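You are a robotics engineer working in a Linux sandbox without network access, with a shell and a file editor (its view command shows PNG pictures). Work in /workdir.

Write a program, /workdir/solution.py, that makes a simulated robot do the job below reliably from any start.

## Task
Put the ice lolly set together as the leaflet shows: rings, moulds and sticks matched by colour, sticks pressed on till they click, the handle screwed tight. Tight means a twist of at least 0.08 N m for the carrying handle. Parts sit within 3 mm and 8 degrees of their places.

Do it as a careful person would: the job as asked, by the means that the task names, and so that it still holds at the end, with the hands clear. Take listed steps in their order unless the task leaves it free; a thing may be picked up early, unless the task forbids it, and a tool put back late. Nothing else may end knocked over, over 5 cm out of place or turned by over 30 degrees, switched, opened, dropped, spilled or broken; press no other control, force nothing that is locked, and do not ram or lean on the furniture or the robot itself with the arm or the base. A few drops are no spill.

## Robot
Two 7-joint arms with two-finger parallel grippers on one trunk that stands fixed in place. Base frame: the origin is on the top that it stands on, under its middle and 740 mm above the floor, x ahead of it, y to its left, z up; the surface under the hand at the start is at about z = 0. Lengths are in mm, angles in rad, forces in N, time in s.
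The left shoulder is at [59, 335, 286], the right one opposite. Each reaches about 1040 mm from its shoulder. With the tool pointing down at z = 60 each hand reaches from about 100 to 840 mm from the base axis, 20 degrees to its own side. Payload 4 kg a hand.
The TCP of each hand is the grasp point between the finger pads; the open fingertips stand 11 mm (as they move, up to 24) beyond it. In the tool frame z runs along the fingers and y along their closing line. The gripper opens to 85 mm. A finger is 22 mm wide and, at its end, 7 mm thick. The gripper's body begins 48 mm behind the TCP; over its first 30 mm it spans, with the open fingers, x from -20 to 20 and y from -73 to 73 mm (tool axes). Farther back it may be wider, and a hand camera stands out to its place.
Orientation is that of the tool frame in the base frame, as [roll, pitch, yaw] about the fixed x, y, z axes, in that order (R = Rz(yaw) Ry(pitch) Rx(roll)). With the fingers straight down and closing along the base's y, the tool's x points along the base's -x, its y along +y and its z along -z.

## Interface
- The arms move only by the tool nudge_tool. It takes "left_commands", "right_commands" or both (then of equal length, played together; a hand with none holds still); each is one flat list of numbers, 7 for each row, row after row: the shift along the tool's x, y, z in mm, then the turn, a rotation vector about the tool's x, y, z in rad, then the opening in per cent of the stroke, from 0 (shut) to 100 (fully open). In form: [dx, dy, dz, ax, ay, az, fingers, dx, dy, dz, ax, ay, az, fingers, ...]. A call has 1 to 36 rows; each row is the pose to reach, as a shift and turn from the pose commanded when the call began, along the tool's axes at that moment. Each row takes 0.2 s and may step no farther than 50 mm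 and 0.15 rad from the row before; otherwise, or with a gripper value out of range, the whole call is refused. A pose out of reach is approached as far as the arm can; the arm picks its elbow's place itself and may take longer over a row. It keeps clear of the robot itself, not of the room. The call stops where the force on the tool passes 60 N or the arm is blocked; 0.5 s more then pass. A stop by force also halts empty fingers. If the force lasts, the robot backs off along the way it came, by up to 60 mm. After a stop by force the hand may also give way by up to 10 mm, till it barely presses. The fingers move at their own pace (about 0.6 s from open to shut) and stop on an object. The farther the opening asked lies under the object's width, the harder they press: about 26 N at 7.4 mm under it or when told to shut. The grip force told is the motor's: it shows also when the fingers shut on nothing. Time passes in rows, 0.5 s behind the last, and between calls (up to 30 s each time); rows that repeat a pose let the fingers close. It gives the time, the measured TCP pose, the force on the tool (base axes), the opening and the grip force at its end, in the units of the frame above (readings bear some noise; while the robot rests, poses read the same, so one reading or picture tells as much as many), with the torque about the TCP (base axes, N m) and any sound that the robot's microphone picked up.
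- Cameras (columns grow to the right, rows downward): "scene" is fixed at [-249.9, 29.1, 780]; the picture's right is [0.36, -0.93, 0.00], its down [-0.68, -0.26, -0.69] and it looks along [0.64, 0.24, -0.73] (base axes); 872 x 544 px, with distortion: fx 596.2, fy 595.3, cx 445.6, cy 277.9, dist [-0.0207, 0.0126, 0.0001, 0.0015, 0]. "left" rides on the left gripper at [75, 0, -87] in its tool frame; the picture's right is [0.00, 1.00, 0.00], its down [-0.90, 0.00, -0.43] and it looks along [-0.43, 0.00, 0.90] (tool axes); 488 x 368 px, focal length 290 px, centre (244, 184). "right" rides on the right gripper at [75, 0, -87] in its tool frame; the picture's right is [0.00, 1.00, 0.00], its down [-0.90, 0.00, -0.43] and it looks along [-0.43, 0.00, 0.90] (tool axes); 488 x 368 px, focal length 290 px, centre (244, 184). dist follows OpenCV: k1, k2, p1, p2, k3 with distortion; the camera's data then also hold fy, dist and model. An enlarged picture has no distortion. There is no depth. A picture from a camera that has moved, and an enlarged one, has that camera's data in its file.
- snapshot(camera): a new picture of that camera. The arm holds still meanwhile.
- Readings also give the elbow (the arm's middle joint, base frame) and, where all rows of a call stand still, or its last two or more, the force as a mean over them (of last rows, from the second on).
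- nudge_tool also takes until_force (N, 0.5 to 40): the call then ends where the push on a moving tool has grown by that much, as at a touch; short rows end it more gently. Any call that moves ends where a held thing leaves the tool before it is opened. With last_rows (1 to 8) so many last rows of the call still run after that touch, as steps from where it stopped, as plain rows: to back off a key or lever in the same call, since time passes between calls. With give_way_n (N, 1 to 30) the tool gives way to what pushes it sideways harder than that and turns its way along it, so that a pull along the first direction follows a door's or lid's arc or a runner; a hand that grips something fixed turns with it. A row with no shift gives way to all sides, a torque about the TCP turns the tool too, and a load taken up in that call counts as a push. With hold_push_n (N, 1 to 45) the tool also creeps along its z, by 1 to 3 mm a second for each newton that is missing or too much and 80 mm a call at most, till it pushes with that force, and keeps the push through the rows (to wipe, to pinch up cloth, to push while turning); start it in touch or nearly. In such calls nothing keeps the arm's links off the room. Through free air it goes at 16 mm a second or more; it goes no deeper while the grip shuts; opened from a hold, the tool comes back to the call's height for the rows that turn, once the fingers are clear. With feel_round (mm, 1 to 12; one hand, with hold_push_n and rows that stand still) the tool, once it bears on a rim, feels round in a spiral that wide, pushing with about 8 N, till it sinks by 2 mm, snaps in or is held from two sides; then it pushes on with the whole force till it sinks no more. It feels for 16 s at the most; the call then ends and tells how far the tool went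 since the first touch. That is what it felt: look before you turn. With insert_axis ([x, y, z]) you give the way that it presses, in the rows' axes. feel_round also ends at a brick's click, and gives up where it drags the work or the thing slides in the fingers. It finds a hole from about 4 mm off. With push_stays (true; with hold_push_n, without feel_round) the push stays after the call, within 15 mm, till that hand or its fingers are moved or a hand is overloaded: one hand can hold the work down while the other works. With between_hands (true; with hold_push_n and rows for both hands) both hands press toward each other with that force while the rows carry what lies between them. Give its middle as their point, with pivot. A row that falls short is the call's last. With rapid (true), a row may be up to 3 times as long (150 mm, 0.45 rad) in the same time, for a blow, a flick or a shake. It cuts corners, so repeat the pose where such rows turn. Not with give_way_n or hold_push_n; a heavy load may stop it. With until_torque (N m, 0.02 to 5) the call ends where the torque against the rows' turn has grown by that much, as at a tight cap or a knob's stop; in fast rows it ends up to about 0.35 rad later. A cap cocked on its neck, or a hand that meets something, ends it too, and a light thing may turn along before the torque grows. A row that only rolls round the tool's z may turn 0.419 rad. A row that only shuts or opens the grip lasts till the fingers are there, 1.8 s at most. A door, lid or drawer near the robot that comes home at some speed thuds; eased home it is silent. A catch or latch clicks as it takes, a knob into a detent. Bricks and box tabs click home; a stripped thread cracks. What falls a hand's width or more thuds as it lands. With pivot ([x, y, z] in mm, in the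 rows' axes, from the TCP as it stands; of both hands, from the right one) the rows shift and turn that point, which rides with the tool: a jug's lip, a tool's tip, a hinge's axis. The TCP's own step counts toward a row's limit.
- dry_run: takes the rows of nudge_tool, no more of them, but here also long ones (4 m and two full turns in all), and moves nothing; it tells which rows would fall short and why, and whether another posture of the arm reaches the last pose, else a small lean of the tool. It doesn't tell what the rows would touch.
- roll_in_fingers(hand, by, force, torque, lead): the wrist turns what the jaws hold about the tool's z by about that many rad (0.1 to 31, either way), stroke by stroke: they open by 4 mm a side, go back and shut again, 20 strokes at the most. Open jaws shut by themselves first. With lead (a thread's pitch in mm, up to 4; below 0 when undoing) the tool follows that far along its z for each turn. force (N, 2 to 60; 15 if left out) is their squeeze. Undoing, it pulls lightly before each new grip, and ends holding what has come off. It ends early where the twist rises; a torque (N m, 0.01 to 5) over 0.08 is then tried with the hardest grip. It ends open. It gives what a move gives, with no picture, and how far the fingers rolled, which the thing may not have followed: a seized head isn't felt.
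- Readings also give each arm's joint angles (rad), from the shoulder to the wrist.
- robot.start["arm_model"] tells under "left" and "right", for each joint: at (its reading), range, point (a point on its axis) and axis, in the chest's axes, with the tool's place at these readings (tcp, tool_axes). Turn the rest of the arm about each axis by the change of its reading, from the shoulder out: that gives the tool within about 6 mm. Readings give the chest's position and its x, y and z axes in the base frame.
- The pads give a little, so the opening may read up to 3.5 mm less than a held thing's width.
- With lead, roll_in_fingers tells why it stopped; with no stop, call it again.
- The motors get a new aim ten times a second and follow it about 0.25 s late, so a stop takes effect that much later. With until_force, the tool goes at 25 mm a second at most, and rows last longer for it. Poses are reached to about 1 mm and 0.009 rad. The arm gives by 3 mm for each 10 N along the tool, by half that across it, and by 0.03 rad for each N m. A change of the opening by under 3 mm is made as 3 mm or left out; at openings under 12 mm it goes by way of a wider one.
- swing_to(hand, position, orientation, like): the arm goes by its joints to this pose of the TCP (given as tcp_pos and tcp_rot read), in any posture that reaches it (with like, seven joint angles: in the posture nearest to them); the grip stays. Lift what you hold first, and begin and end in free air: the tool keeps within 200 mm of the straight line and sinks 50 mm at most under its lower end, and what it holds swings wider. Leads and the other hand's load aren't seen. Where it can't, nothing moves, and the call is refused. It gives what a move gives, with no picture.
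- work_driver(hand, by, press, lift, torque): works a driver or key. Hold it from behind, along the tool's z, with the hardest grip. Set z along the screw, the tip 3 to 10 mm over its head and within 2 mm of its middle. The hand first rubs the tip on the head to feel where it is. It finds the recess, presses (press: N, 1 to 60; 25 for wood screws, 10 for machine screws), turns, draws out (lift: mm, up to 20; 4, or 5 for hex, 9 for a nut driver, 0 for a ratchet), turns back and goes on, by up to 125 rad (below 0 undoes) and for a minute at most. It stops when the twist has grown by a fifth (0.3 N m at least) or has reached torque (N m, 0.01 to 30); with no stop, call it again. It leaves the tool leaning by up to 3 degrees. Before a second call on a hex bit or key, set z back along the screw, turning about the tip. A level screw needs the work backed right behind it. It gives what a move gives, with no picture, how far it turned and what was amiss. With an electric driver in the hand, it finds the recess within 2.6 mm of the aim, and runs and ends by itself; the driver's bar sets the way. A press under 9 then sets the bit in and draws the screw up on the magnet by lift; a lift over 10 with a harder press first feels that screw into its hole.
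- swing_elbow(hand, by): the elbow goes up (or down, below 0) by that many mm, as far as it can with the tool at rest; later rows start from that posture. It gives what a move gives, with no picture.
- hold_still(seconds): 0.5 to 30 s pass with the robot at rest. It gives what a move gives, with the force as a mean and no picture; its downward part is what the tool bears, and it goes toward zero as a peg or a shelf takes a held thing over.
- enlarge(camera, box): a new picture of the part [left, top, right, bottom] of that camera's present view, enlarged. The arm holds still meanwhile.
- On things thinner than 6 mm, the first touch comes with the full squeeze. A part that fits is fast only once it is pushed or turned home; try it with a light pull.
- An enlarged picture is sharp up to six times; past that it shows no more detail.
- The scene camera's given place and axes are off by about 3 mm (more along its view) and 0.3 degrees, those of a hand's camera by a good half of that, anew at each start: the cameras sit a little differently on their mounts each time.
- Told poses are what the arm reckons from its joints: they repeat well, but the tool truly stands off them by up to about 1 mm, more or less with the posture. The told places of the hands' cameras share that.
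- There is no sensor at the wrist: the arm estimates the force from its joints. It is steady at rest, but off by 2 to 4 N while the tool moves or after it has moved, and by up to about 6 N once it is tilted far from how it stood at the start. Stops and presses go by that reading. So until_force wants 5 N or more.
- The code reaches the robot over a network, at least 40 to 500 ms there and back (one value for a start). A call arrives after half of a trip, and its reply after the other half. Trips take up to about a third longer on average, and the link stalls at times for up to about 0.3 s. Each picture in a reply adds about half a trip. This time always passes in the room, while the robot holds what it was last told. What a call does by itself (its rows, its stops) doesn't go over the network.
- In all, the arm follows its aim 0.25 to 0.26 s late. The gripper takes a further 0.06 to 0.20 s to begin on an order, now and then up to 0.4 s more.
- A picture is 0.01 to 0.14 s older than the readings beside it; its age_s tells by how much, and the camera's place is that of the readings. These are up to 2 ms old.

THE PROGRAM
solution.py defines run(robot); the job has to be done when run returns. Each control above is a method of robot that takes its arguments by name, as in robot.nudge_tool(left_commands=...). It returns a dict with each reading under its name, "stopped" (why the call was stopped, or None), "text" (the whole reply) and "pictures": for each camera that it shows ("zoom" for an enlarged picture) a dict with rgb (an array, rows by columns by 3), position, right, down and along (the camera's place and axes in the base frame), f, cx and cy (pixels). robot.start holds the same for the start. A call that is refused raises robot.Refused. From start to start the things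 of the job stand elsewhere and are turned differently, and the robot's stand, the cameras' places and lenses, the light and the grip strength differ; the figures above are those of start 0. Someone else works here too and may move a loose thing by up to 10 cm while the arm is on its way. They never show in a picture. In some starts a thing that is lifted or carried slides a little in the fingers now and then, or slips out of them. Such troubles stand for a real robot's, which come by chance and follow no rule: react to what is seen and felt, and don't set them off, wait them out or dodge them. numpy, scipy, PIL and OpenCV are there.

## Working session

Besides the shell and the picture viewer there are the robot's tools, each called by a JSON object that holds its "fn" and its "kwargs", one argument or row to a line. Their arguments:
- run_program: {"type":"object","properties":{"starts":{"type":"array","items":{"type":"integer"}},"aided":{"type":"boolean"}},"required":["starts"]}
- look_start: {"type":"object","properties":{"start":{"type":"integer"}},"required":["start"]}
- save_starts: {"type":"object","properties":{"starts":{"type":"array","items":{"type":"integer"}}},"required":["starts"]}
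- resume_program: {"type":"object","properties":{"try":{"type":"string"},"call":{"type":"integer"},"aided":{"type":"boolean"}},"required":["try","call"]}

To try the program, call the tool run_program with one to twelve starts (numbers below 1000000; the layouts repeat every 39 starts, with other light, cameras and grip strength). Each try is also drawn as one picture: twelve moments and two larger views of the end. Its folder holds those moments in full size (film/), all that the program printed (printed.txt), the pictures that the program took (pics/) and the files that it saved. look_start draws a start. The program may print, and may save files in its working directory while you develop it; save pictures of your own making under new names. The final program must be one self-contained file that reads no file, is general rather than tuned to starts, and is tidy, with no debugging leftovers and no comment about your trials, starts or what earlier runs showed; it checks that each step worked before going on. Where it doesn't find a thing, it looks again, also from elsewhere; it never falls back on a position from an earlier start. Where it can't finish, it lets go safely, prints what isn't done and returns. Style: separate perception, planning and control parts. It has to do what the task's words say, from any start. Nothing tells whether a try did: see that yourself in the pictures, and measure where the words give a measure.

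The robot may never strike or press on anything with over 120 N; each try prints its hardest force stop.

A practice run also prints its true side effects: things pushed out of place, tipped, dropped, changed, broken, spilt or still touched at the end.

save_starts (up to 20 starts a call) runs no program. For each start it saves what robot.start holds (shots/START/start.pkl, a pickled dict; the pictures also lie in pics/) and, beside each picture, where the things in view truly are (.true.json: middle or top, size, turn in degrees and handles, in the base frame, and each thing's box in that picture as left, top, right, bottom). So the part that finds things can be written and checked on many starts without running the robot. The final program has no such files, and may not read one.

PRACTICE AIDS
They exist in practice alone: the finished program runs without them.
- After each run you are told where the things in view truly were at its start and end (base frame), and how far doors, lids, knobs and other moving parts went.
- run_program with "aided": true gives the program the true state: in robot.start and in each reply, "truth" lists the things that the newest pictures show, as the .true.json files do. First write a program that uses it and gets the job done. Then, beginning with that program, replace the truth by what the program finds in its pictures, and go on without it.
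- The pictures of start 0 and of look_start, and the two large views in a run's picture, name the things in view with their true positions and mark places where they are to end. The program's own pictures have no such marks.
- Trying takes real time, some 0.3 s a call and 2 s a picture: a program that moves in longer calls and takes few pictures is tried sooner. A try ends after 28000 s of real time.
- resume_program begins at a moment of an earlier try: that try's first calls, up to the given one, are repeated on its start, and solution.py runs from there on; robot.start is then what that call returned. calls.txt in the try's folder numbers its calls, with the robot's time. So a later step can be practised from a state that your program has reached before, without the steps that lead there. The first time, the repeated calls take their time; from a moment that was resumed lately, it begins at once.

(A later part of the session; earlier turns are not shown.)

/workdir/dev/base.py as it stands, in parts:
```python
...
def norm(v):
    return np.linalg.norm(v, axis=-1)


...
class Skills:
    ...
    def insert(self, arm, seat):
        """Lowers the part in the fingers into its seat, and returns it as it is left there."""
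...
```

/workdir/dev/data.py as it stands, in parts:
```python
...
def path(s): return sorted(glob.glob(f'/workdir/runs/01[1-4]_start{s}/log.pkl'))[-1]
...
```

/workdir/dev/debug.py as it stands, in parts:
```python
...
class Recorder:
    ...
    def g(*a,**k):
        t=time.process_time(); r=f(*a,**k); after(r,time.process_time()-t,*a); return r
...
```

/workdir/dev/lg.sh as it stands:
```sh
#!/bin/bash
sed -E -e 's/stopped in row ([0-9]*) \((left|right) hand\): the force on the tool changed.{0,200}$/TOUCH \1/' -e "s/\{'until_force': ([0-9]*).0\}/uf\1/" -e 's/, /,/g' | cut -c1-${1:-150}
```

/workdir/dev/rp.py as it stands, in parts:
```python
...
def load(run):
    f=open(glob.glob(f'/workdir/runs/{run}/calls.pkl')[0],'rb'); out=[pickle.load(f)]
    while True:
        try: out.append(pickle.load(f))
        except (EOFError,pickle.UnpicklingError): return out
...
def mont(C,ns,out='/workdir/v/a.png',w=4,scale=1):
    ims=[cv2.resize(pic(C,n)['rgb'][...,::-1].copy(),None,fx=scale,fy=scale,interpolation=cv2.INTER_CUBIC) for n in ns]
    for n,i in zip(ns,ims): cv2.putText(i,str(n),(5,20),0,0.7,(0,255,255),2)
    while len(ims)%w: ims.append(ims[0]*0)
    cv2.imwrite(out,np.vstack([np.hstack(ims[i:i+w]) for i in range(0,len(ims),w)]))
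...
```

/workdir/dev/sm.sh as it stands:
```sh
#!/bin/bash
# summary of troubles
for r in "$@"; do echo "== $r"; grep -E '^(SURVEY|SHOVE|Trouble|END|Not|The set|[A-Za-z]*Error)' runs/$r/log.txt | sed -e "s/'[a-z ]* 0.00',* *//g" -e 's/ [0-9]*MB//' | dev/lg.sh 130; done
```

```bash
cd /workdir; dev/sm.sh 023_start45 023_start61 023_start75 023_start41 023_start48 023_start52 023_start58 023_start67
```

```text
== 023_start45
SURVEY 89s (54s) True 13 seated 0 []
Trouble: the blue mould has slid in the fingers
Trouble: the blue mould doesn't go into its place
SURVEY 546s (27s) True 12 seated 3 []
Trouble: the green stick isn't where it was
SURVEY 1153s (47s) True 13 seated 11 []
SHOVE 1302s (4s) ('handle','right',array([200., 50., 42.]),array([-54., 53.,  0.]),np.float64(3.3))
SURVEY 1478s (51s) True 13 seated 12 []
The set is put together.
END 1892s cpu 360s
== 023_start61
SURVEY 72s (54s) True 13 seated 0 []
Trouble: the red stick has slid in the fingers
Trouble: the handle slipped out of the fingers
SURVEY 772s (30s) True 13 seated 12 []
The set is put together.
END 1076s cpu 169s
== 023_start75
SURVEY 73s (60s) True 13 seated 0 []
Trouble: the blue stick slipped out of the fingers
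SURVEY 731s (37s) True 13 seated 12 ['blue stick 0.54']
Trouble: the fingers didn't close well on the blue stick
SURVEY 851s (32s) True 13 seated 12 ['blue stick 0.54']
Trouble: the fingers didn't close well on the blue stick
SURVEY 966s (35s) True 13 seated 12 ['blue stick 0.54']
Trouble: the fingers didn't close well on the blue stick
SURVEY 1079s (39s) True 13 seated 12 ['blue stick 0.54']
Trouble: the fingers didn't close well on the blue stick
SURVEY 1194s (43s) True 13 seated 12 ['blue stick 0.54']
Trouble: the fingers didn't close well on the blue stick
SURVEY 1315s (35s) True 13 seated 12 ['blue stick 0.54']
Trouble: the fingers didn't close well on the blue stick
SURVEY 1439s (41s) True 13 seated 12 ['blue stick 0.54']
Trouble: the fingers didn't close well on the blue stick
SURVEY 1568s (43s) True 13 seated 12 ['blue stick 0.54']
Trouble: the fingers didn't close well on the blue stick
SURVEY 1688s (43s) True 13 seated 12 ['blue stick 0.54']
SystemError: dev abort
END 1741s cpu 522s
== 023_start41
SURVEY 79s (59s) True 13 seated 0 []
Trouble: the blue mould has slid in the fingers
Trouble: the blue mould has slid in the fingers
Trouble: the red stick slipped out of the fingers
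SURVEY 801s (30s) True 13 seated 10 []
Trouble: the handle has slid in the fingers
The set is put together.
END 1352s cpu 260s
== 023_start48
SURVEY 68s (58s) True 13 seated 0 []
Trouble: the blue mould has slid in the fingers
Trouble: the blue mould has slid in the fingers
Trouble: the blue mould has slid in the fingers
Trouble: the blue mould has slid in the fingers
Trouble: the blue mould has slid in the fingers
Trouble: the blue mould has slid in the fingers
Trouble: the blue mould has slid in the fingers
Trouble: the blue mould has slid in the fingers
Trouble: the blue mould has slid in the fingers
Trouble: the blue mould has slid in the fingers
Trouble: the blue mould has slid in the fingers
Trouble: the blue mould has slid in the fingers
Trouble: the blue mould has slid in the fingers
Trouble: the blue mould has slid in the fingers
Trouble: the blue mould has slid in the fingers
Trouble: the blue mould has slid in the fingers
Trouble: the blue mould has slid in the fingers
Trouble: the blue mould has slid in the fingers
Trouble: the blue mould has slid in the fingers
Trouble: the blue mould has slid in the fingers
Trouble: the blue mould has slid in the fingers
Trouble: the blue mould has slid in the fingers
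Trouble: the blue mould has slid in the fingers
Trouble: the blue mould has slid in the fingers
Trouble: the blue mould has slid in the fingers
Trouble: the blue mould has slid in the fingers
Trouble: the blue mould has slid in the fingers
Trouble: the blue mould has slid in the fingers
Trouble: the blue mould has slid in the fingers
Trouble: the blue mould has slid in the fingers
Trouble: the blue mould has slid in the fingers
Trouble: the blue mould has slid in the fingers
Trouble: the blue mould has slid in the fingers
Trouble: the blue mould has slid in the fingers
Trouble: the blue mould has slid in the fingers
Trouble: the blue mould has slid in the fingers
Trouble: the blue mould has slid in the fingers
Trouble: the blue mould has slid in the fingers
Trouble: the blue mould has slid in the fingers
Trouble: the blue mould has slid in the fingers
Trouble: the blue mould has slid in the fingers
Trouble: the blue mould has slid in the fingers
Trouble: the blue mould has slid in the fingers
Trouble: the blue mould has slid in the fingers
Trouble: the blue mould has slid in the fingers
Trouble: the blue mould has slid in the fingers
Trouble: the blue mould has slid in the fingers
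Trouble: the blue mould has slid in the fingers
Trouble: the blue mould has slid in the fingers
Trouble: the blue mould has slid in the fingers
Trouble: the blue mould has slid in the fingers
Trouble: the blue mould has slid in the fingers
Trouble: the blue mould has slid in the fingers
Trouble: the blue mould has slid in the fingers
Trouble: the blue mould has slid in the fingers
Trouble: the blue mould has slid in the fingers
Trouble: the blue mould has slid in the fingers
Trouble: the blue mould has slid in the fingers
Trouble: the blue mould has slid in the fingers
Trouble: the blue mould has slid in the fingers
Trouble: the blue mould has slid in the fingers
Trouble: the blue mould has slid in the fingers
Trouble: the blue mould has slid in the fingers
Trouble: the blue mould has slid in the fingers
Trouble: the blue mould has slid in the fingers
Trouble: the blue mould has slid in the fingers
Trouble: the blue mould has slid in the fingers
Trouble: the blue mould has slid in the fingers
Trouble: the blue mould has slid in the fingers
Trouble: the blue mould has slid in the fingers
Trouble: the blue mould has slid in the fingers
Trouble: the blue mould has slid in the fingers
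Trouble: the blue mould has slid in the fingers
Trouble: the blue mould has slid in the fingers
Trouble: the blue mould has slid in the fingers
Trouble: the blue mould has slid in the fingers
Trouble: the blue mould has slid in the fingers
Trouble: the blue mould has slid in the fingers
Trouble: the blue mould has slid in the fingers
Trouble: the blue mould has slid in the fingers
Trouble: the blue mould has slid in the fingers
Trouble: the blue mould has slid in the fingers
Trouble: the blue mould has slid in the fingers
Trouble: the blue mould has slid in the fingers
Trouble: the blue mould has slid in the fingers
Trouble: the blue mould has slid in the fingers
Trouble: the blue mould has slid in the fingers
Trouble: the blue mould has slid in the fingers
Trouble: the blue mould has slid in the fingers
Trouble: the blue mould has slid in the fingers
Trouble: the blue mould has slid in the fingers
Trouble: the blue mould has slid in the fingers
Trouble: the blue mould has slid in the fingers
Trouble: the blue mould has slid in the fingers
Trouble: the blue mould has slid in the fingers
Trouble: the blue mould has slid in the fingers
Trouble: the blue mould has slid in the fingers
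Trouble: the blue mould has slid in the fingers
Trouble: the blue mould has slid in the fingers
Trouble: the blue mould has slid in the fingers
Trouble: the blue mould has slid in the fingers
Trouble: the blue mould has slid in the fingers
Trouble: the blue mould has slid in the fingers
Trouble: the blue mould has slid in the fingers
Trouble: the blue mould has slid in the fingers
Trouble: the blue mould has slid in the fingers
Not done: a blue mould is not in its place; a red stick is not in its place; a green stick is not in its place; a blue stick is no
END 1029s cpu 220s
== 023_start52
SURVEY 70s (56s) True 13 seated 0 []
Trouble: the blue mould has slid in the fingers
Trouble: the blue mould has slid in the fingers
Trouble: the handle has slid in the fingers
The set is put together.
END 1116s cpu 211s
== 023_start58
SURVEY 78s (54s) True 13 seated 0 []
Trouble: the green stick slipped out of the fingers
SURVEY 774s (35s) True 13 seated 11 []
SHOVE 774s (2s) ('green stick','left',array([ 89.,416., 30.]),array([ 52.,-56.,  0.]),np.float64(4.5))
SURVEY 938s (51s) True 13 seated 11 []
Trouble: the green stick has slid in the fingers
Trouble: the green stick slipped out of the fingers
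SURVEY 1122s (47s) True 13 seated 11 []
SHOVE 1122s (0s) None
SURVEY 1255s (47s) True 13 seated 11 []
SHOVE 1255s (0s) None
SURVEY 1401s (54s) True 13 seated 11 []
SHOVE 1401s (0s) None
SURVEY 1548s (46s) True 13 seated 11 []
SHOVE 1548s (0s) None
SURVEY 1699s (42s) True 13 seated 11 []
Trouble: the handle doesn't go into its place
Trouble: the handle slipped out of the fingers
SURVEY 2095s (37s) True 13 seated 11 []
Trouble: the handle slipped out of the fingers
SURVEY 2270s (35s) True 13 seated 11 []
SystemError: dev abort
END 2304s cpu 746s
== 023_start67
SURVEY 75s (52s) True 13 seated 0 []
The set is put together.
END 1103s cpu 177s
```

```bash
cd /workdir && cat dev/lg.sh; awk '/^PLAN/{p=NR} /has slid/{print p; exit}' runs/023_start48/log.txt > /tmp/n; n=$(cat /tmp/n); tail -n +$n runs/023_start48/log.txt | grep -v ' swing ' | head -40 | dev/lg.sh 200
```

```text
#!/bin/bash
sed -E -e 's/stopped in row ([0-9]*) \((left|right) hand\): the force on the tool changed.{0,200}$/TOUCH \1/' -e "s/\{'until_force': ([0-9]*).0\}/uf\1/" -e 's/, /,/g' | cut -c1-${1:-150}
PLAN 386s (0s) blue mould [548. 227.  17.] tilt86 left slant-60 w36 open48 -> ('mould',2) cost 5.4+4.6
   #187 388s nudge l [395.5,368.1,167.2] F [-1.1,-4.3,0.4] Mz -0.62 w 47.9
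  part blue mould (0.1s) sup 0.91 moved [-0.   4.7  1. ] err [-1.3  2.3  0.6]
   #194 402s nudge l [500.4,187.2,71.5] F [1.0,-3.0,3.1] Mz 0.03 w 47.9 uf12
  part blue mould (0.1s) sup 0.93 moved [ 0.3 -0.3 -0.2] err [-1.   2.   0.4]
   #197 404s nudge l [525.7,196.4,36.1] F [2.8,-1.1,2.4] Mz 0.07 w 47.9 uf12
   #198 406s nudge l [525.9,196.4,36.1] F [2.9,-1.2,2.5] Mz 0.07 w 36.4
   #199 409s nudge l [525.4,196.7,91.0] F [2.3,-1.1,-0.8] Mz 0.03 w 36.4 uf
   #200 410s nudge l [525.6,197.3,146.2] F [3.6,-3.6,1.1] Mz 0.17 w 36.4
  held (0.8s) sup 0.88 foot [61.  -0.9 56.4] moved [-0.3 -0.2  1.1] axis [-0.863  0.008 -0.505] err [-0.9  1.9 -0.5]
 onward (0s) blue mould [548. 227.  17.] tilt86 left slant60 w36 open48 -> ('mould',2) cost 0.0+3.6
   #203 REFUSED swing_to it found no way there; nothing moved
  held (1.0s) sup 0.87 foot [61.  -1.1 57.2] moved [ 0.  -0.2  0.8] axis [-0.862  0.012 -0.507] err [ 1.  -1.1  0.5]
  stand True [349.4 293.2  -0.1] 63.0 sup 0.91 err [ 2.4 -6.8 -0.1]
   #210 429s nudge l [294.8,307.7,134.9] F [-0.7,-3.9,2.8] Mz -0.31 w 36.4 uf12
  held (1.0s) sup 0.64 foot [40.9 -0.1 82.1] moved [-20.1   1.   24.9] axis [-0.517  0.003 -0.856] err [ -2.  -14.7   0.3]
   #212 432s nudge l [295.1,308.1,200.5] F [1.1,-2.2,-0.4] Mz -0.34 w 36.4
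Trouble: the blue mould has slid in the fingers
 onward (0s) blue mould [548. 227.  17.] tilt86 left slant31 w36 open48 -> ('mould',2) cost 0.0+0.3
  held (1.0s) sup 0.88 foot [59.8 -0.8 59.1] moved [ 18.8  -0.7 -22.9] axis [-0.841  0.014 -0.541] err [-1.3 -2.3 -0.4]
   #215 436s nudge l [294.3,295.4,210.8] F [0.0,-3.0,-1.1] Mz -0.36 w 36.4
Trouble: the blue mould has slid in the fingers
 onward (0s) blue mould [548. 227.  17.] tilt86 left slant57 w36 open48 -> ('mould',2) cost 0.0+1.5
  held (0.8s) sup 0.87 foot [60.1 -1.2 58.7] moved [ 0.3 -0.4 -0.5] axis [-0.846  0.016 -0.533] err [ 0.1 -2.7  0.6]
  stand True [347.1 293.9  -0. ] 63.5 sup 0.88 err [ 0.1 -6.1 -0. ]
   #218 442s nudge l [296.4,305.1,136.1] F [0.9,-2.2,2.6] Mz -0.4 w 36.4 uf12
  held (1.0s) sup 0.58 foot [41.1  0.  81.4] moved [-19.    1.2  22.8] axis [-0.51   0.002 -0.86 ] err [ -4.6 -12.4   0.6]
   #220 444s nudge l [296.4,306.0,201.6] F [-1.8,-4.3,-0.4] Mz -0.34 w 36.4
Trouble: the blue mould has slid in the fingers
 onward (0s) blue mould [548. 227.  17.] tilt86 left slant31 w36 open48 -> ('mould',2) cost 0.0+0.3
  held (0.9s) sup 0.89 foot [59.9 -0.8 58.8] moved [ 18.8  -0.8 -22.6] axis [-0.84   0.015 -0.542] err [-0.4 -2.3  0.3]
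   #223 448s nudge l [291.7,294.7,210.2] F [1.4,-2.0,-1.1] Mz -0.3 w 36.4
Trouble: the blue mould has slid in the fingers
 onward (0s) blue mould [548. 227.  17.] tilt86 left slant57 w36 open48 -> ('mould',2) cost 0.0+1.5
  held (0.9s) sup 0.88 foot [60.2 -1.  58.3] moved [ 0.3 -0.2 -0.6] axis [-0.847  0.013 -0.532] err [ 0.8 -1.7  0.6]
  stand True [348.9 294.1   0. ] 63.4 sup 0.89 err [ 1.9 -5.9  0. ]
   #226 454s nudge l [293.4,307.1,136.2] F [-0.8,-4.3,0.8] Mz -0.09 w 36.4 uf12
  held (1.0s) sup 0.63 foot [40.   1.  82.4] moved [-20.1   2.   24.1] axis [-0.518 -0.005 -0.856] err [ -1.4 -15.    1.2]
   #228 457s nudge l [293.5,307.2,202.2] F [-0.3,-1.8,-0.5] Mz -0.31 w 36.4
Trouble: the blue mould has slid in the fingers
```

```bash
cd /workdir && python3 -c "
import sys; sys.path.insert(0,'dev')
import rp
C=rp.load('023_start48'); ns=[n for n in range(200,225) if C[n][0]=='snapshot']; print(ns); rp.mont(C,ns[:6],w=3,scale=1.3)
for n in ns[:6]: print(n,[ (t['centre'],t['tilt']) for t in C[n][2]['truth'] if t['name']=='lolly mould' and t['centre'][2]>60],[ (t['centre'],t['yaw']) for t in C[n][2]['truth'] if t['name']=='lolly stand'])
"
```

```text
[201, 209, 211, 214, 217, 219, 222]
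201 [([549.0, 230.0, 127.0], 86)] [([347.0, 300.0, 22.0], -117.0)]
209 [([283.0, 294.0, 157.0], 2)] [([347.0, 300.0, 22.0], -117.0)]
211 [([289.0, 292.0, 92.0], 2)] [([347.0, 300.0, 22.0], -117.0)]
214 [([298.0, 300.0, 165.0], 31)] [([347.0, 300.0, 22.0], -117.0)]
217 [([289.0, 293.0, 158.0], 5)] [([347.0, 300.0, 22.0], -117.0)]
219 [([287.0, 292.0, 92.0], 4)] [([347.0, 300.0, 22.0], -117.0)]
```

View /workdir/v/a.png

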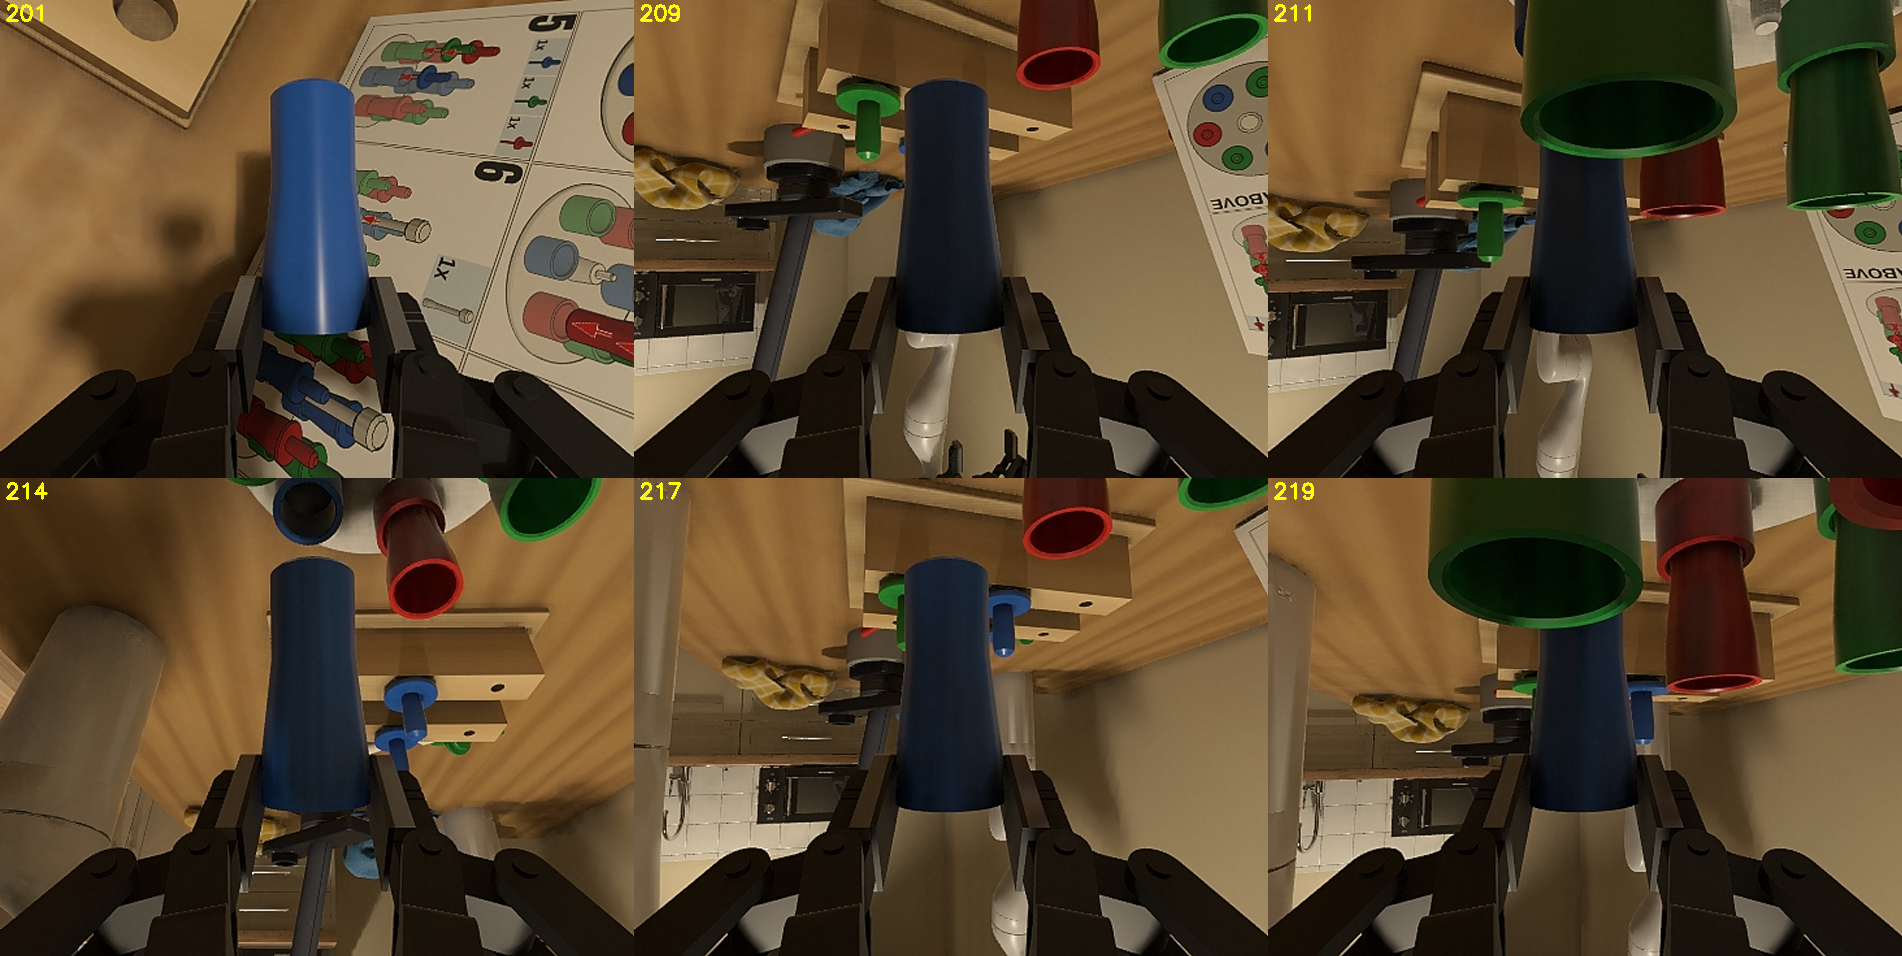

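```bash
cd /workdir && python3 - <<'E'
import re,glob,numpy as np
for f in sorted(glob.glob('runs/02[123]_*/log.txt')):
    E=[];last=''
    out=[]
    for l in open(f):
        if l.startswith(' onward'): last=l.split('tilt')[-1].strip()[:60]
        m=re.match(r'\s+stand (\w+) .* sup ([\d.]+) err \[(.*)\]',l)
        if m:
            e=np.hypot(*np.array(m[3].split(),float)[:2]); E.append(e)
            if e>2.6: out.append(f'{e:.1f}/s{m[2]}/{last.split()[2]}/{last.split("(")[-1][1:2]}')
    print(f[5:16],len(E),np.round(np.median(E),1),out[:10])
E
```

```text
021_start11 41 0.9 []
021_start30 43 1.1 ['3.0/s0.78/slant60/h', '3.0/s0.77/slant60/h']
021_start5/ 45 1.5 []
021_start9/ 41 0.8 []
022_start39 50 1.4 []
022_start43 41 1.0 ['3.1/s0.86/slant60/h']
022_start45 36 1.9 ['3.1/s0.84/slant30/s', '2.9/s0.91/slant30/s']
022_start51 41 1.3 []
022_start55 49 1.6 ['3.1/s0.94/slant15/s', '3.1/s0.93/slant15/s', '2.7/s0.87/slant16/s', '3.1/s0.91/slant74/s', '2.6/s0.8/slant76/s', '4.0/s0.9/slant60/h']
022_start61 53 2.4 ['3.0/s0.85/slant31/m', '2.9/s0.92/slant0/s', '2.6/s0.93/slant16/s', '3.4/s0.82/slant75/s', '3.7/s0.83/slant75/s', '3.7/s0.87/slant45/s', '2.7/s0.89/slant45/s', '2.9/s0.91/slant57/h', '3.0/s0.88/slant57/h', '2.9/s0.88/slant57/h']
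022_start74 43 0.8 []
022_start75 43 1.0 ['5.0/s0.64/slant74/s', '2.7/s0.88/slant74/s', '3.5/s0.85/slant74/s']
023_start41 42 1.4 ['2.7/s0.78/slant74/s', '2.7/s0.91/slant42/h']
023_start45 50 1.8 ['2.7/s0.9/slant1/m', '2.8/s0.9/slant1/m', '2.6/s0.84/slant16/s']
023_start48 72 5.8 ['2.6/s0.94/slant1/m', '5.2/s0.9/slant27/m', '4.7/s0.86/slant27/m', '4.6/s0.92/slant27/m', '4.2/s0.91/slant27/m', '3.4/s0.93/slant27/m', '6.7/s0.8/slant45/m', '4.4/s0.81/slant45/m', '3.9/s0.89/slant45/m', '7.2/s0.91/slant60/m']
023_start52 47 0.6 ['4.1/s0.72/slant61/h', '5.2/s0.89/slant61/h', '4.1/s0.69/slant61/h', '4.2/s0.64/slant64/h', '5.4/s0.9/slant64/h', '7.1/s0.85/slant64/h']
023_start58 41 1.2 ['2.8/s0.92/slant30/m']
023_start61 41 2.2 ['2.9/s0.86/slant30/m', '2.8/s0.93/slant1/s', '2.7/s0.94/slant15/s', '3.0/s0.84/slant28/s', '2.7/s0.84/slant28/s', '3.1/s0.78/slant45/s', '2.7/s0.87/slant45/s', '2.9/s0.93/slant45/h', '2.6/s0.91/slant45/h']
023_start67 41 2.0 ['2.7/s0.9/slant31/m', '3.3/s0.91/slant31/m', '3.2/s0.84/slant45/s', '3.1/s0.77/slant45/s', '2.9/s0.91/slant45/s', '3.1/s0.92/slant22/s', '2.9/s0.9/slant22/s', '2.9/s0.85/slant22/s', '3.6/s0.75/slant75/s']
023_start75 51 1.5 []
```

```bash
cd /workdir && n=$(grep -n 'slipped out' runs/023_start75/log.txt | head -1 | cut -d: -f1); tail -n +$((n-22)) runs/023_start75/log.txt | grep -v ' swing ' | grep -v 'shows.*True 0.[89]' | head -50 | dev/lg.sh 200
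```

```text
   #324 633s nudge l [297.4,596.3,139.5] F [0.7,-0.7,-0.2] Mz -0.09 w 16.5
  held (0.5s) sup 0.89 foot [ 74.4  -1.  -17. ] moved [ 0.9 -0.9  5.3] axis [-0.892  0.019  0.451] err [-1.1 -1.5 -3.1]
 onward (0s) blue stick [320. 619.  23.] tilt111 left slant117 w15 open35 -> [320. 620.  18.] cost 0.0+0.7
  held (0.5s) sup 0.88 foot [ 73.2  -1.6 -17.6] moved [-1.3 -0.5 -0.6] axis [-0.888  0.018  0.459] err [ 3.  -1.1 -0.1]
   #329 643s nudge l [338.4,624.5,66.5] F [1.6,-0.3,-1.0] Mz 0.22 w 16.5 uf12
   #330 649s nudge l [338.8,624.6,41.4] F [3.3,-0.6,1.4] Mz 0.05 w 16.5 {'until_force': 5} TOUCH 28
   #331 650s nudge l [338.8,624.6,41.4] F [3.0,-0.4,1.1] Mz 0.05 w 35.2
   #332 653s nudge l [262.2,651.5,116.1] F [2.6,-1.0,-1.1] Mz 0.04 w 35.2
  part blue stick (0.1s) sup 0.75 moved [-7.2 27.2 -0. ] err [ 3.8 -0.8 -0.1]
PLAN 653s (0s) blue stick [313. 647.  18.] tilt73 left slant-45 w15 open35 -> ('stick',2) cost 0.7+0.8
   #334 654s nudge l [262.7,651.3,115.7] F [2.5,-1.1,-1.2] Mz 0.06 w 35.2
  part blue stick (0.1s) sup 0.93 moved [-2.7  0.6 -0. ] err [ 1.1 -0.2 -0.2]
   #339 664s nudge l [362.2,676.4,73.3] F [0.6,0.0,0.5] Mz 0.0 w 35.2 uf12
  part blue stick (0.1s) sup 0.94 moved [-0.1  0.1 -0. ] err [ 1.  -0.1 -0.2]
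   #342 667s nudge l [344.3,666.6,33.9] F [1.2,0.7,1.0] Mz 0.08 w 35.2 uf12
   #343 668s nudge l [344.4,666.5,34.0] F [1.5,0.4,1.4] Mz 0.07 w 16.5
   #344 671s nudge l [344.7,666.5,89.5] F [0.7,-0.9,-2.3] Mz -0.26 w 16.5 uf
   #345 672s nudge l [345.0,666.2,144.6] F [0.7,-1.2,-1.1] Mz -0.05 w 0.0 stopped in row 3 (left hand): the held thing left the tool; the commanded pose is now the measured one
Trouble: the blue stick slipped out of the fingers
SURVEY 731s (37s) True 13 seated 12 ['blue mould 0.00','green mould 0.00','red mould 0.00','red mould 0.00','green mould 0.00','blue mould 0.00','red stick 0.00','green stick 0.00','blue stick 0.00','
   #377 761s nudge r [235.7,45.7,380.2] F [0.4,-1.4,-1.4] Mz -0.05 w 34.8
  stand True [363.8 221.3  -0.9] 50.4 sup 0.82 err [ 1.8 -0.7 -0.9]
  shows ('stick',2) True 0.48
  part blue stick (0.4s) sup 0.54 moved [ 0.5 -0.4 -0.7] err [-19.4  56.3  -0.4]
   #381 767s nudge r [304.5,230.6,162.9] F [-1.4,-1.5,-0.3] Mz 0.23 w 34.8 uf12
  stand True [363.7 221.5  -1.4] 50.4 sup 0.8 err [ 1.7 -0.5 -1.4]
  shows ('stick',2) True 0.47
  part blue stick (0.8s) sup 0.54 moved [-0.1  0.2 -0.5] err [-19.5  56.5  -0.9]
   #384 771s nudge r [304.8,231.1,118.9] F [-1.4,-1.2,-0.9] Mz 0.12 w 34.8 uf12
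   #385 772s nudge r [304.8,231.0,118.9] F [-1.0,-1.0,-1.0] Mz 0.1 w 0.0
   #386 773s nudge r [304.8,231.0,118.8] F [-1.2,-0.8,-1.1] Mz 0.12 w 34.8
   #387 775s nudge r [304.5,231.0,229.5] F [-0.8,-1.4,-3.3] Mz -0.02 w 34.8
Trouble: the fingers didn't close well on the blue stick
  shows ('stick',2) True 0.56
  shows ('mould',2) True 0.56
  shows ('stick',2) True 0.56
SURVEY 851s (32s) True 13 seated 12 ['blue mould 0.00','green mould 0.00','red mould 0.00','red mould 0.00','green mould 0.00','blue mould 0.00','red stick 0.00','green stick 0.00','blue stick 0.00','
   #423 882s nudge r [210.8,73.3,379.6] F [1.6,-1.3,-1.8] Mz 0.04 w 34.8
  stand True [363.8 221.6  -0.7] 50.4 sup 0.88 err [ 1.8 -0.4 -0.7]
  shows ('stick',2) True 0.46
  part blue stick (0.5s) sup 0.54 moved [ 0.3  0.1 -0.5] err [-19.4  56.7  -0.2]
   #427 888s nudge r [303.7,231.7,164.3] F [-1.3,-0.9,-0.7] Mz 0.12 w 34.8 uf12
  stand True [363.9 221.5  -1.1] 50.4 sup 0.86 err [ 1.9 -0.5 -1.1]
  shows ('stick',2) True 0.46
  part blue stick (1.0s) sup 0.54 moved [ 0.  -0.2 -0.6] err [-19.4  56.6  -0.7]
   #430 892s nudge r [305.0,231.9,118.5] F [-0.7,-0.9,-1.8] Mz 0.17 w 34.8 uf12
   #431 893s nudge r [305.0,231.9,118.5] F [-0.8,-1.0,-1.6] Mz 0.18 w 0.0
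   #432 894s nudge r [305.0,231.9,118.5] F [-0.9,-0.8,-1.5] Mz 0.18 w 34.8
   #433 896s nudge r [305.0,231.6,229.2] F [-0.7,-0.7,-2.6] Mz -0.09 w 34.8
Trouble: the fingers didn't close well on the blue stick
```

```bash
cd /workdir && python3 -c "
import sys; sys.path.insert(0,'dev')
import rp
C=rp.load('023_start75')
for n in range(300,420):
    r=C[n][2]
    if isinstance(r,dict) and r.get('heard'): print(n,r['heard'])
    if C[n][0]=='snapshot':
        s=[ (t['centre'],t['tilt']) for t in r['truth'] if t['name']=='lolly stick' and t['centre'][1]>400]
        if s: print(n,s)
ns=[n for n in range(320,365) if C[n][0]=='snapshot']; print(ns); rp.mont(C,ns[:12],w=4)
"; grep -E '^(PLAN|Trouble)' runs/023_start75/log.txt | head -20 | dev/lg.sh
```

```text
307 [([320.0, 622.0, 133.0], 110)]
312 [([320.0, 620.0, 23.0], 111)]
316 [([320.0, 620.0, 23.0], 111)]
319 [([320.0, 620.0, 23.0], 111)]
325 [([320.0, 620.0, 133.0], 110)]
328 [([318.0, 621.0, 129.0], 75)]
333 [([309.0, 648.0, 18.0], 73)]
337 [([309.0, 648.0, 18.0], 73)]
340 [([309.0, 648.0, 18.0], 73)]
347 [([530.0, 752.0, 18.0], 73)]
349 [([530.0, 752.0, 18.0], 73)]
351 [([530.0, 752.0, 18.0], 73)]
353 [([530.0, 752.0, 18.0], 73)]
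355 [([530.0, 752.0, 18.0], 73)]
357 [([530.0, 752.0, 18.0], 73)]
359 [([530.0, 752.0, 18.0], 73)]
361 [([530.0, 752.0, 18.0], 73)]
364 [([530.0, 752.0, 18.0], 73)]
366 [([530.0, 752.0, 18.0], 73)]
368 [([530.0, 752.0, 18.0], 73)]
370 [([530.0, 752.0, 18.0], 73)]
372 [([530.0, 752.0, 18.0], 73)]
374 [([530.0, 752.0, 18.0], 73)]
376 [([530.0, 752.0, 18.0], 73)]
379 [([530.0, 752.0, 18.0], 73)]
382 [([530.0, 752.0, 18.0], 73)]
391 [([530.0, 752.0, 18.0], 73)]
393 [([530.0, 752.0, 18.0], 73)]
395 [([530.0, 752.0, 18.0], 73)]
397 [([530.0, 752.0, 18.0], 73)]
399 [([530.0, 752.0, 18.0], 73)]
401 [([530.0, 752.0, 18.0], 73)]
403 [([530.0, 752.0, 18.0], 73)]
405 [([530.0, 752.0, 18.0], 73)]
408 [([530.0, 752.0, 18.0], 73)]
411 [([530.0, 752.0, 18.0], 73)]
414 [([530.0, 752.0, 18.0], 73)]
416 [([530.0, 752.0, 18.0], 73)]
418 [([530.0, 752.0, 18.0], 73)]
[325, 328, 333, 337, 340, 347, 349, 351, 353, 355, 357, 359, 361, 364]
PLAN 73s (2s) blue mould [509. 311.  47.] tilt1 left slant0 w36 open56 -> ('mould',5) cost 0.1+0.1
PLAN 147s (0s) green mould [560. 361.  47.] tilt1 left slant0 w36 open56 -> ('mould',4) cost 0.0+0.1
PLAN 182s (0s) red mould [460. 360.  47.] tilt1 left slant0 w36 open56 -> ('mould',3) cost 0.1+0.3
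PLAN 219s (0s) red mould [410. 409.  47.] tilt0 left slant0 w36 open56 -> ('mould',0) cost 0.1+0.0
PLAN 255s (0s) green mould [392. 477.  39.] tilt0 left slant0 w36 open56 -> ('mould',1) cost 0.1+0.6
PLAN 292s (0s) blue mould [510. 410.  47.] tilt1 left slant0 w36 open56 -> ('mould',2) cost 0.1+1.2
PLAN 328s (1s) red stick [118. 116.  58.] tilt0 right slant0 w15 open35 -> ('stick',3) cost 0.1+0.0
PLAN 374s (0s) green stick [217.  17.  58.] tilt0 right slant0 w15 open35 -> ('stick',4) cost 0.1+0.1
PLAN 414s (0s) blue stick [167.  67.  58.] tilt1 right slant0 w15 open35 -> ('stick',5) cost 0.1+0.5
PLAN 454s (0s) red stick [266.  67.  58.] tilt1 left slant0 w15 open35 -> ('stick',0) cost 0.2+0.1
PLAN 499s (4s) green stick [183. 286.  23.] tilt111 left slant75 w15 open27 -> ('stick',1) cost 4.5+2.1
PLAN 547s (17s) blue stick [268. 173.  23.] tilt111 left slant90 w8 open28 -> [320. 620.  23.] cost 1.5+0.7
PLAN 613s (1s) blue stick [320. 619.  23.] tilt111 left slant-120 w15 open35 -> [320. 620.  18.] cost 0.9+0.8
PLAN 653s (0s) blue stick [313. 647.  18.] tilt73 left slant-45 w15 open35 -> ('stick',2) cost 0.7+0.8
Trouble: the blue stick slipped out of the fingers
Trouble: the fingers didn't close well on the blue stick
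Trouble: the fingers didn't close well on the blue stick
Trouble: the fingers didn't close well on the blue stick
Trouble: the fingers didn't close well on the blue stick
Trouble: the fingers didn't close well on the blue stick
```

View /workdir/v/a.png

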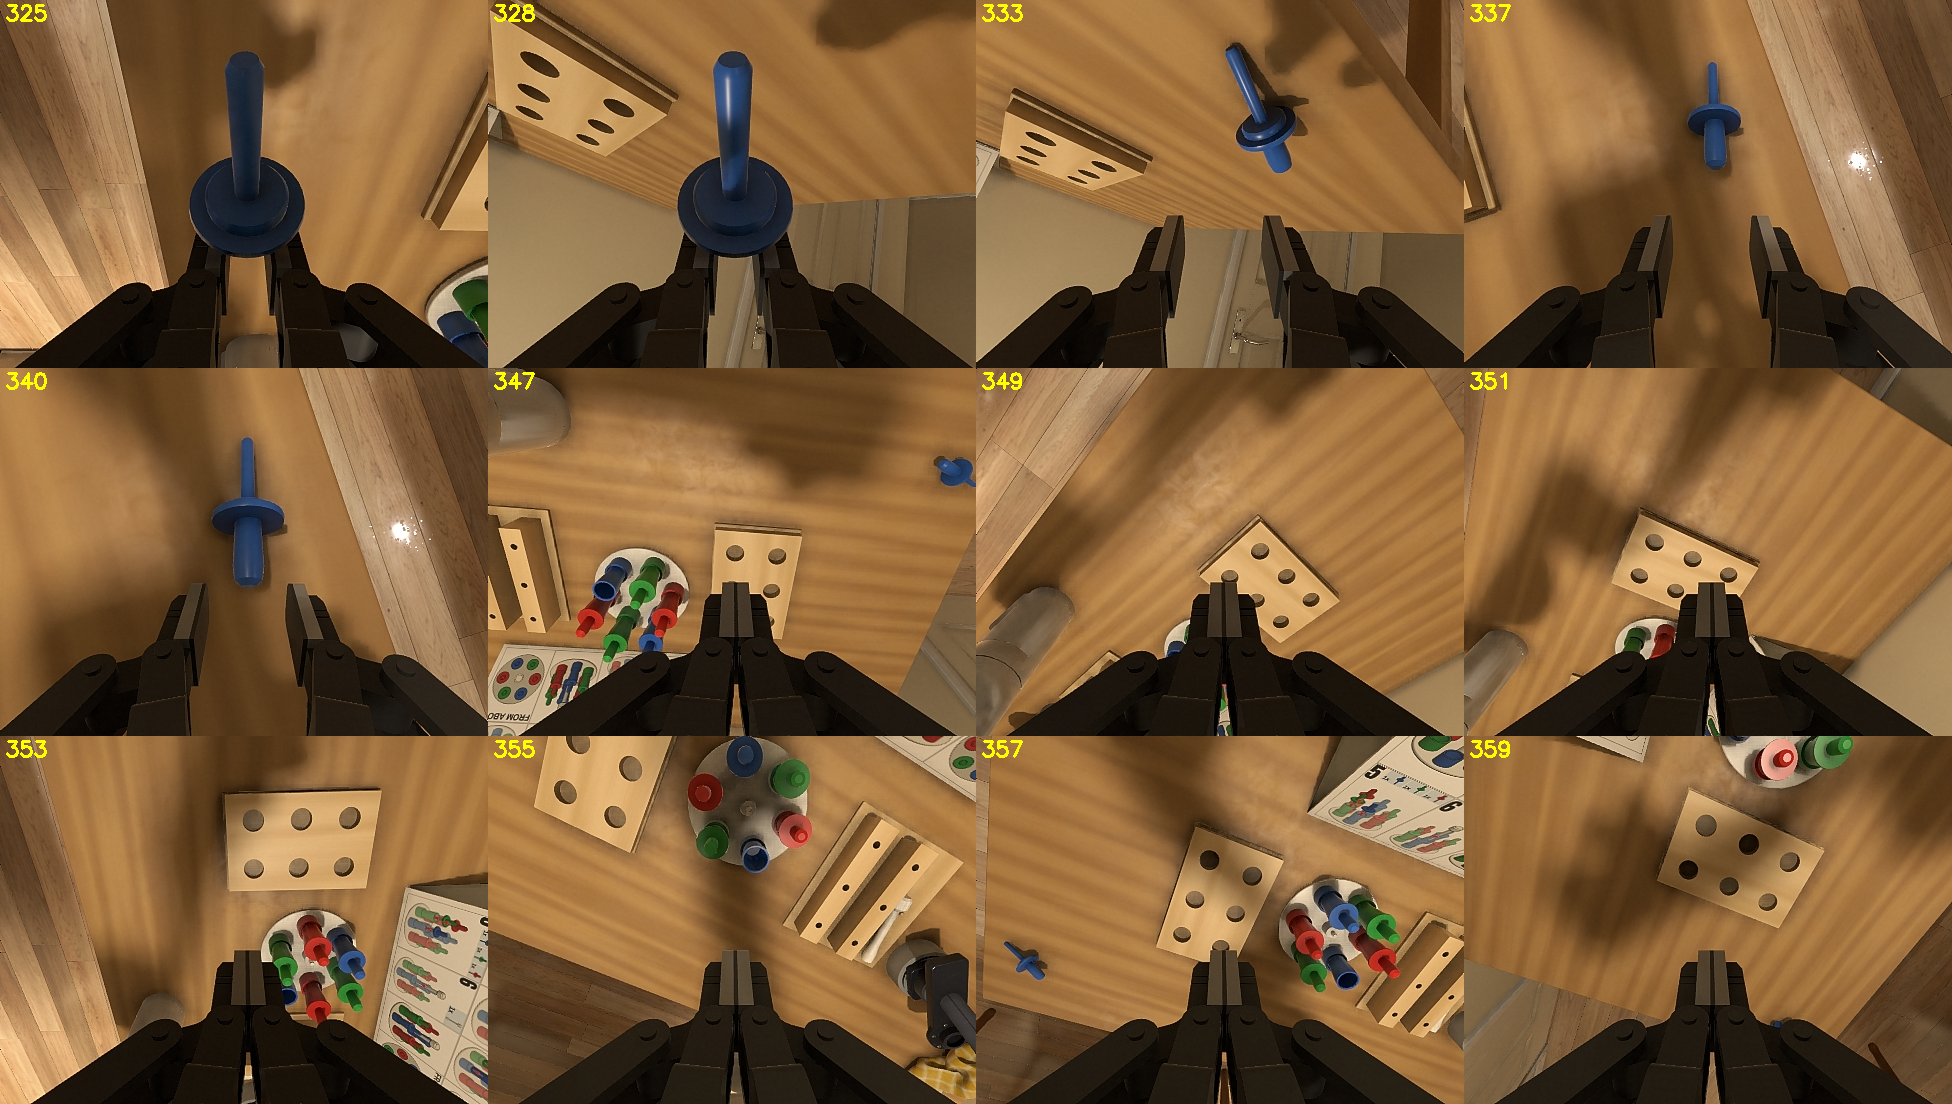

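```bash
cd /workdir && cat > dev/drops.py <<'E'
import sys,glob; sys.path.insert(0,'/workdir/dev')
import rp,numpy as np
for run in sys.argv[1:]:
    C=rp.load(run); g=None; st=None; T={}
    def parts(lo,hi):
        res=[]
        for n in range(lo,min(hi,len(C))):
            if C[n][0]=='snapshot':
                for t in C[n][2].get('truth') or []:
                    if t['name'] in('lolly mould','lolly stick','carrying handle') and not any(np.linalg.norm(np.subtract(r['centre'],t['centre']))<8 and r['name']==t['name'] for r in res): res.append(t)
        return res
    for n in range(1,len(C)):
        name,kw,r=C[n]
        if isinstance(r,str) or name=='dry_run': continue
        if name=='snapshot':
            for t in r.get('truth') or []:
                if t['name']=='lolly stand': st=np.array(t['centre'][:2])
            continue
        h=kw.get('hand') or ('left' if 'left_commands' in kw else 'right')
        if name=='nudge_tool' and len(kw[h+'_commands'])==7 and kw[h+'_commands'][6]==0 and r[h+'_grip_width']>5: g=(h,r['t'],np.array(r[h+'_tcp_pos']),r[h+'_grip_width'])
        elif name=='nudge_tool' and kw[h+'_commands'][-1]>0: g=None
        elif g and g[0]==h and r[h+'_grip_width']<4:
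            p=np.array(r[h+'_tcp_pos']); before=parts(max(1,n-80),n); new=[(t['name'][-6:],t['centre'],t['tilt'],round(np.linalg.norm(t['centre'][:2]-st))) for t in parts(n,n+32) if not any(np.linalg.norm(np.subtract(b['centre'],t['centre']))<8 for b in parts(1,n))]
            print(run,n,name[:5],f"w{g[3]:.0f} after {r['t']-g[1]:.0f}s at",p.round(),'from grasp',round(np.linalg.norm(p-g[2])),'to stand',round(np.linalg.norm(p[:2]-st)),'->',new); g=None
E
python3 dev/drops.py $(ls runs | grep -E '^0(1[5-9]|2)')
```

```text
017_start12 330 swing w16 after 7s at [358.  42. 139.] from grasp 110 to stand 320 -> [(' stick', [495.0, -46.0, 23.0], 111, 407)]
017_start12 537 nudge w16 after 5s at [167.  74. 142.] from grasp 110 to stand 380 -> [('handle', [157.0, 157.0, 17.0], 91, 332)]
017_start12 589 swing w32 after 20s at [343. 630. 153.] from grasp 575 to stand 287 -> [('handle', [375.0, 609.0, 13.0], 87, 258)]Traceback (most recent call last):
  File "/workdir/dev/drops.py", line 4, in <module>
    C=rp.load(run); g=None; st=None; T={}
  File "/workdir/dev/rp.py", line 3, in load
    f=open(glob.glob(f'/workdir/runs/{run}/calls.pkl')[0],'rb'); out=[pickle.load(f)]
           ~~~~~~~~~~~~~~~~~~~~~~~~~~~~~~~~~~~~~~~~~~~^^^
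IndexError: list index out of range
```

```bash
cd /workdir && n=$(grep -n '^SHOVE' runs/023_start58/log.txt | head -1 | cut -d: -f1); tail -n +$((n-12)) runs/023_start58/log.txt | grep -v ' swing ' | grep -v 'shows' | head -48 | dev/lg.sh 170
```

```text
SURVEY 774s (35s) True 13 seated 11 ['blue mould 0.00','red mould 0.00','green mould 0.00','green mould 0.00','blue mould 0.00','red mould 0.00','red stick 0.00','green s
PLAN 774s (0s) None
SHOVE 774s (2s) ('green stick','left',array([ 89.,416., 30.]),array([ 52.,-56.,  0.]),np.float64(4.5))
   #362 813s nudge l [205.8,492.9,438.0] F [1.1,-1.1,1.0] Mz 0.09 w 0.0
  part green stick (0.1s) sup 0.72 moved [-0.4  1.2 -0.4] err [-0.6  1.4  0.3]
   #365 821s nudge l [87.9,417.6,30.7] F [1.9,-0.5,0.1] Mz -0.13 w 0.0 uf12
   #366 826s nudge l [140.0,361.8,31.1] F [2.1,-0.7,1.0] Mz -0.14 w 0.0 {'until_force': 8}
   #367 827s nudge l [136.5,366.0,31.0] F [2.2,-1.2,0.9] Mz -0.1 w 0.0
   #368 829s nudge l [136.0,437.0,115.2] F [1.8,-0.9,-0.3] Mz -0.07 w 0.0
SURVEY 938s (51s) True 13 seated 11 ['blue mould 0.00','red mould 0.00','green mould 0.00','green mould 0.00','blue mould 0.00','red mould 0.00','red stick 0.00','green s
PLAN 938s (33s) green stick [157. 346.  23.] tilt112 left slant75 w15 open35 -> ('stick',4) cost 6.0+2.8
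   #412 975s nudge l [206.0,493.2,438.1] F [1.3,-0.3,0.1] Mz -0.01 w 34.9
  part green stick (0.0s) sup 0.85 moved [-0.6 -1.  -0.3] err [-0.5 -2.5 -0. ]
   #418 986s nudge l [168.0,272.0,62.2] F [0.1,-1.2,-0.5] Mz -0.05 w 34.9 uf12
  part green stick (0.1s) sup 0.87 moved [-0.2 -0.5 -0.1] err [-0.7 -3.  -0.1]
   #421 989s nudge l [164.6,297.9,25.9] F [-0.5,-1.9,0.3] Mz -0.01 w 34.9 uf12
   #422 990s nudge l [164.6,297.5,25.8] F [-0.5,-1.8,0.3] Mz 0.08 w 16.8
   #423 993s nudge l [180.2,297.9,78.3] F [-0.1,-0.7,-1.1] Mz -0.13 w 16.8 uf
   #424 994s nudge l [195.9,297.9,130.7] F [1.6,-1.6,-1.3] Mz -0.07 w 16.8
  held (0.8s) sup 0.73 foot [-83.6  -0.5  41.8] moved [-1.  -0.8 -0.1] axis [ 0.965  0.016 -0.262] err [-0.3 -2.   1.1]
 onward (0s) green stick [157. 346.  23.] tilt112 left slant75 w15 open35 -> ('stick',4) cost 0.0+2.8
  held (0.4s) sup 0.51 foot [-78.8  -0.7  66.5] moved [ 4.8 -0.1 24.7] axis [ 0.893  0.016 -0.45 ] err [-6.   5.8 -2.1]
   #431 1007s nudge l [423.2,416.1,236.9] F [2.7,-1.3,0.2] Mz -0.22 w 15.1
Trouble: the green stick has slid in the fingers
 onward (0s) green stick [157. 346.  23.] tilt112 left slant63 w15 open35 -> ('stick',4) cost 0.0+1.2
  held (0.6s) sup 0.08 foot [-78.8  -0.7  66.5] moved [0. 0. 0.] axis [ 0.893  0.016 -0.45 ] err [-5.6  6.5 -0.5]
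  stand True [440.2 342.2  -0.4] -134.6 sup 0.89 err [-0.8  1.2 -0.4]
   #434 1013s nudge l [418.7,423.0,157.1] F [3.6,-0.8,0.0] Mz -0.18 w 14.8 uf12
  held (0.5s) sup 0.17 foot [-78.7  -0.7  66.5] moved [ 0.1 -0.  -0. ] axis [ 0.894  0.017 -0.449] err [-6.9  9.7 -1.7]
  stand True [440.6 342.   -1.2] -135.0 sup 0.93 err [-0.4  1.  -1.2]
   #436 1015s nudge l [418.8,422.9,156.2] F [3.8,-0.9,0.0] Mz -0.19 w 14.8
   #437 1016s nudge l [419.8,423.1,155.6] F [3.6,-0.5,-0.7] Mz -0.28 w 14.8
   #438 1018s nudge l [419.7,423.4,144.3] F [2.9,-1.0,-0.9] Mz -0.16 w 0.0 uf stopped in row 8 (left hand): the held thing left the tool; the commanded pose is now the me
   #439 1020s nudge l [419.7,423.8,245.4] F [2.9,-0.9,0.1] Mz -0.24 w 0.0
Trouble: the green stick slipped out of the fingers
SURVEY 1122s (47s) True 13 seated 11 ['blue mould 0.00','red mould 0.00','green mould 0.00','green mould 0.00','blue mould 0.00','red mould 0.00','red stick 0.00','green 
PLAN 1122s (9s) None
SHOVE 1122s (0s) None
SURVEY 1255s (47s) True 13 seated 11 ['blue mould 0.00','red mould 0.00','green mould 0.00','green mould 0.00','blue mould 0.00','red mould 0.00','red stick 0.00','green 
PLAN 1255s (26s) None
SHOVE 1255s (0s) None
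SURVEY 1401s (54s) True 13 seated 11 ['blue mould 0.00','red mould 0.00','green mould 0.00','green mould 0.00','blue mould 0.00','red mould 0.00','red stick 0.00','green 
PLAN 1401s (1s) None
SHOVE 1401s (0s) None
SURVEY 1548s (46s) True 13 seated 11 ['blue mould 0.00','red mould 0.00','green mould 0.00','green mould 0.00','blue mould 0.00','red mould 0.00','red stick 0.00','green 
PLAN 1548s (10s) None
SHOVE 1548s (0s) None
SURVEY 1699s (42s) True 13 seated 11 ['blue mould 0.00','red mould 0.00','green mould 0.00','green mould 0.00','blue mould 0.00','red mould 0.00','red stick 0.00','green 
```

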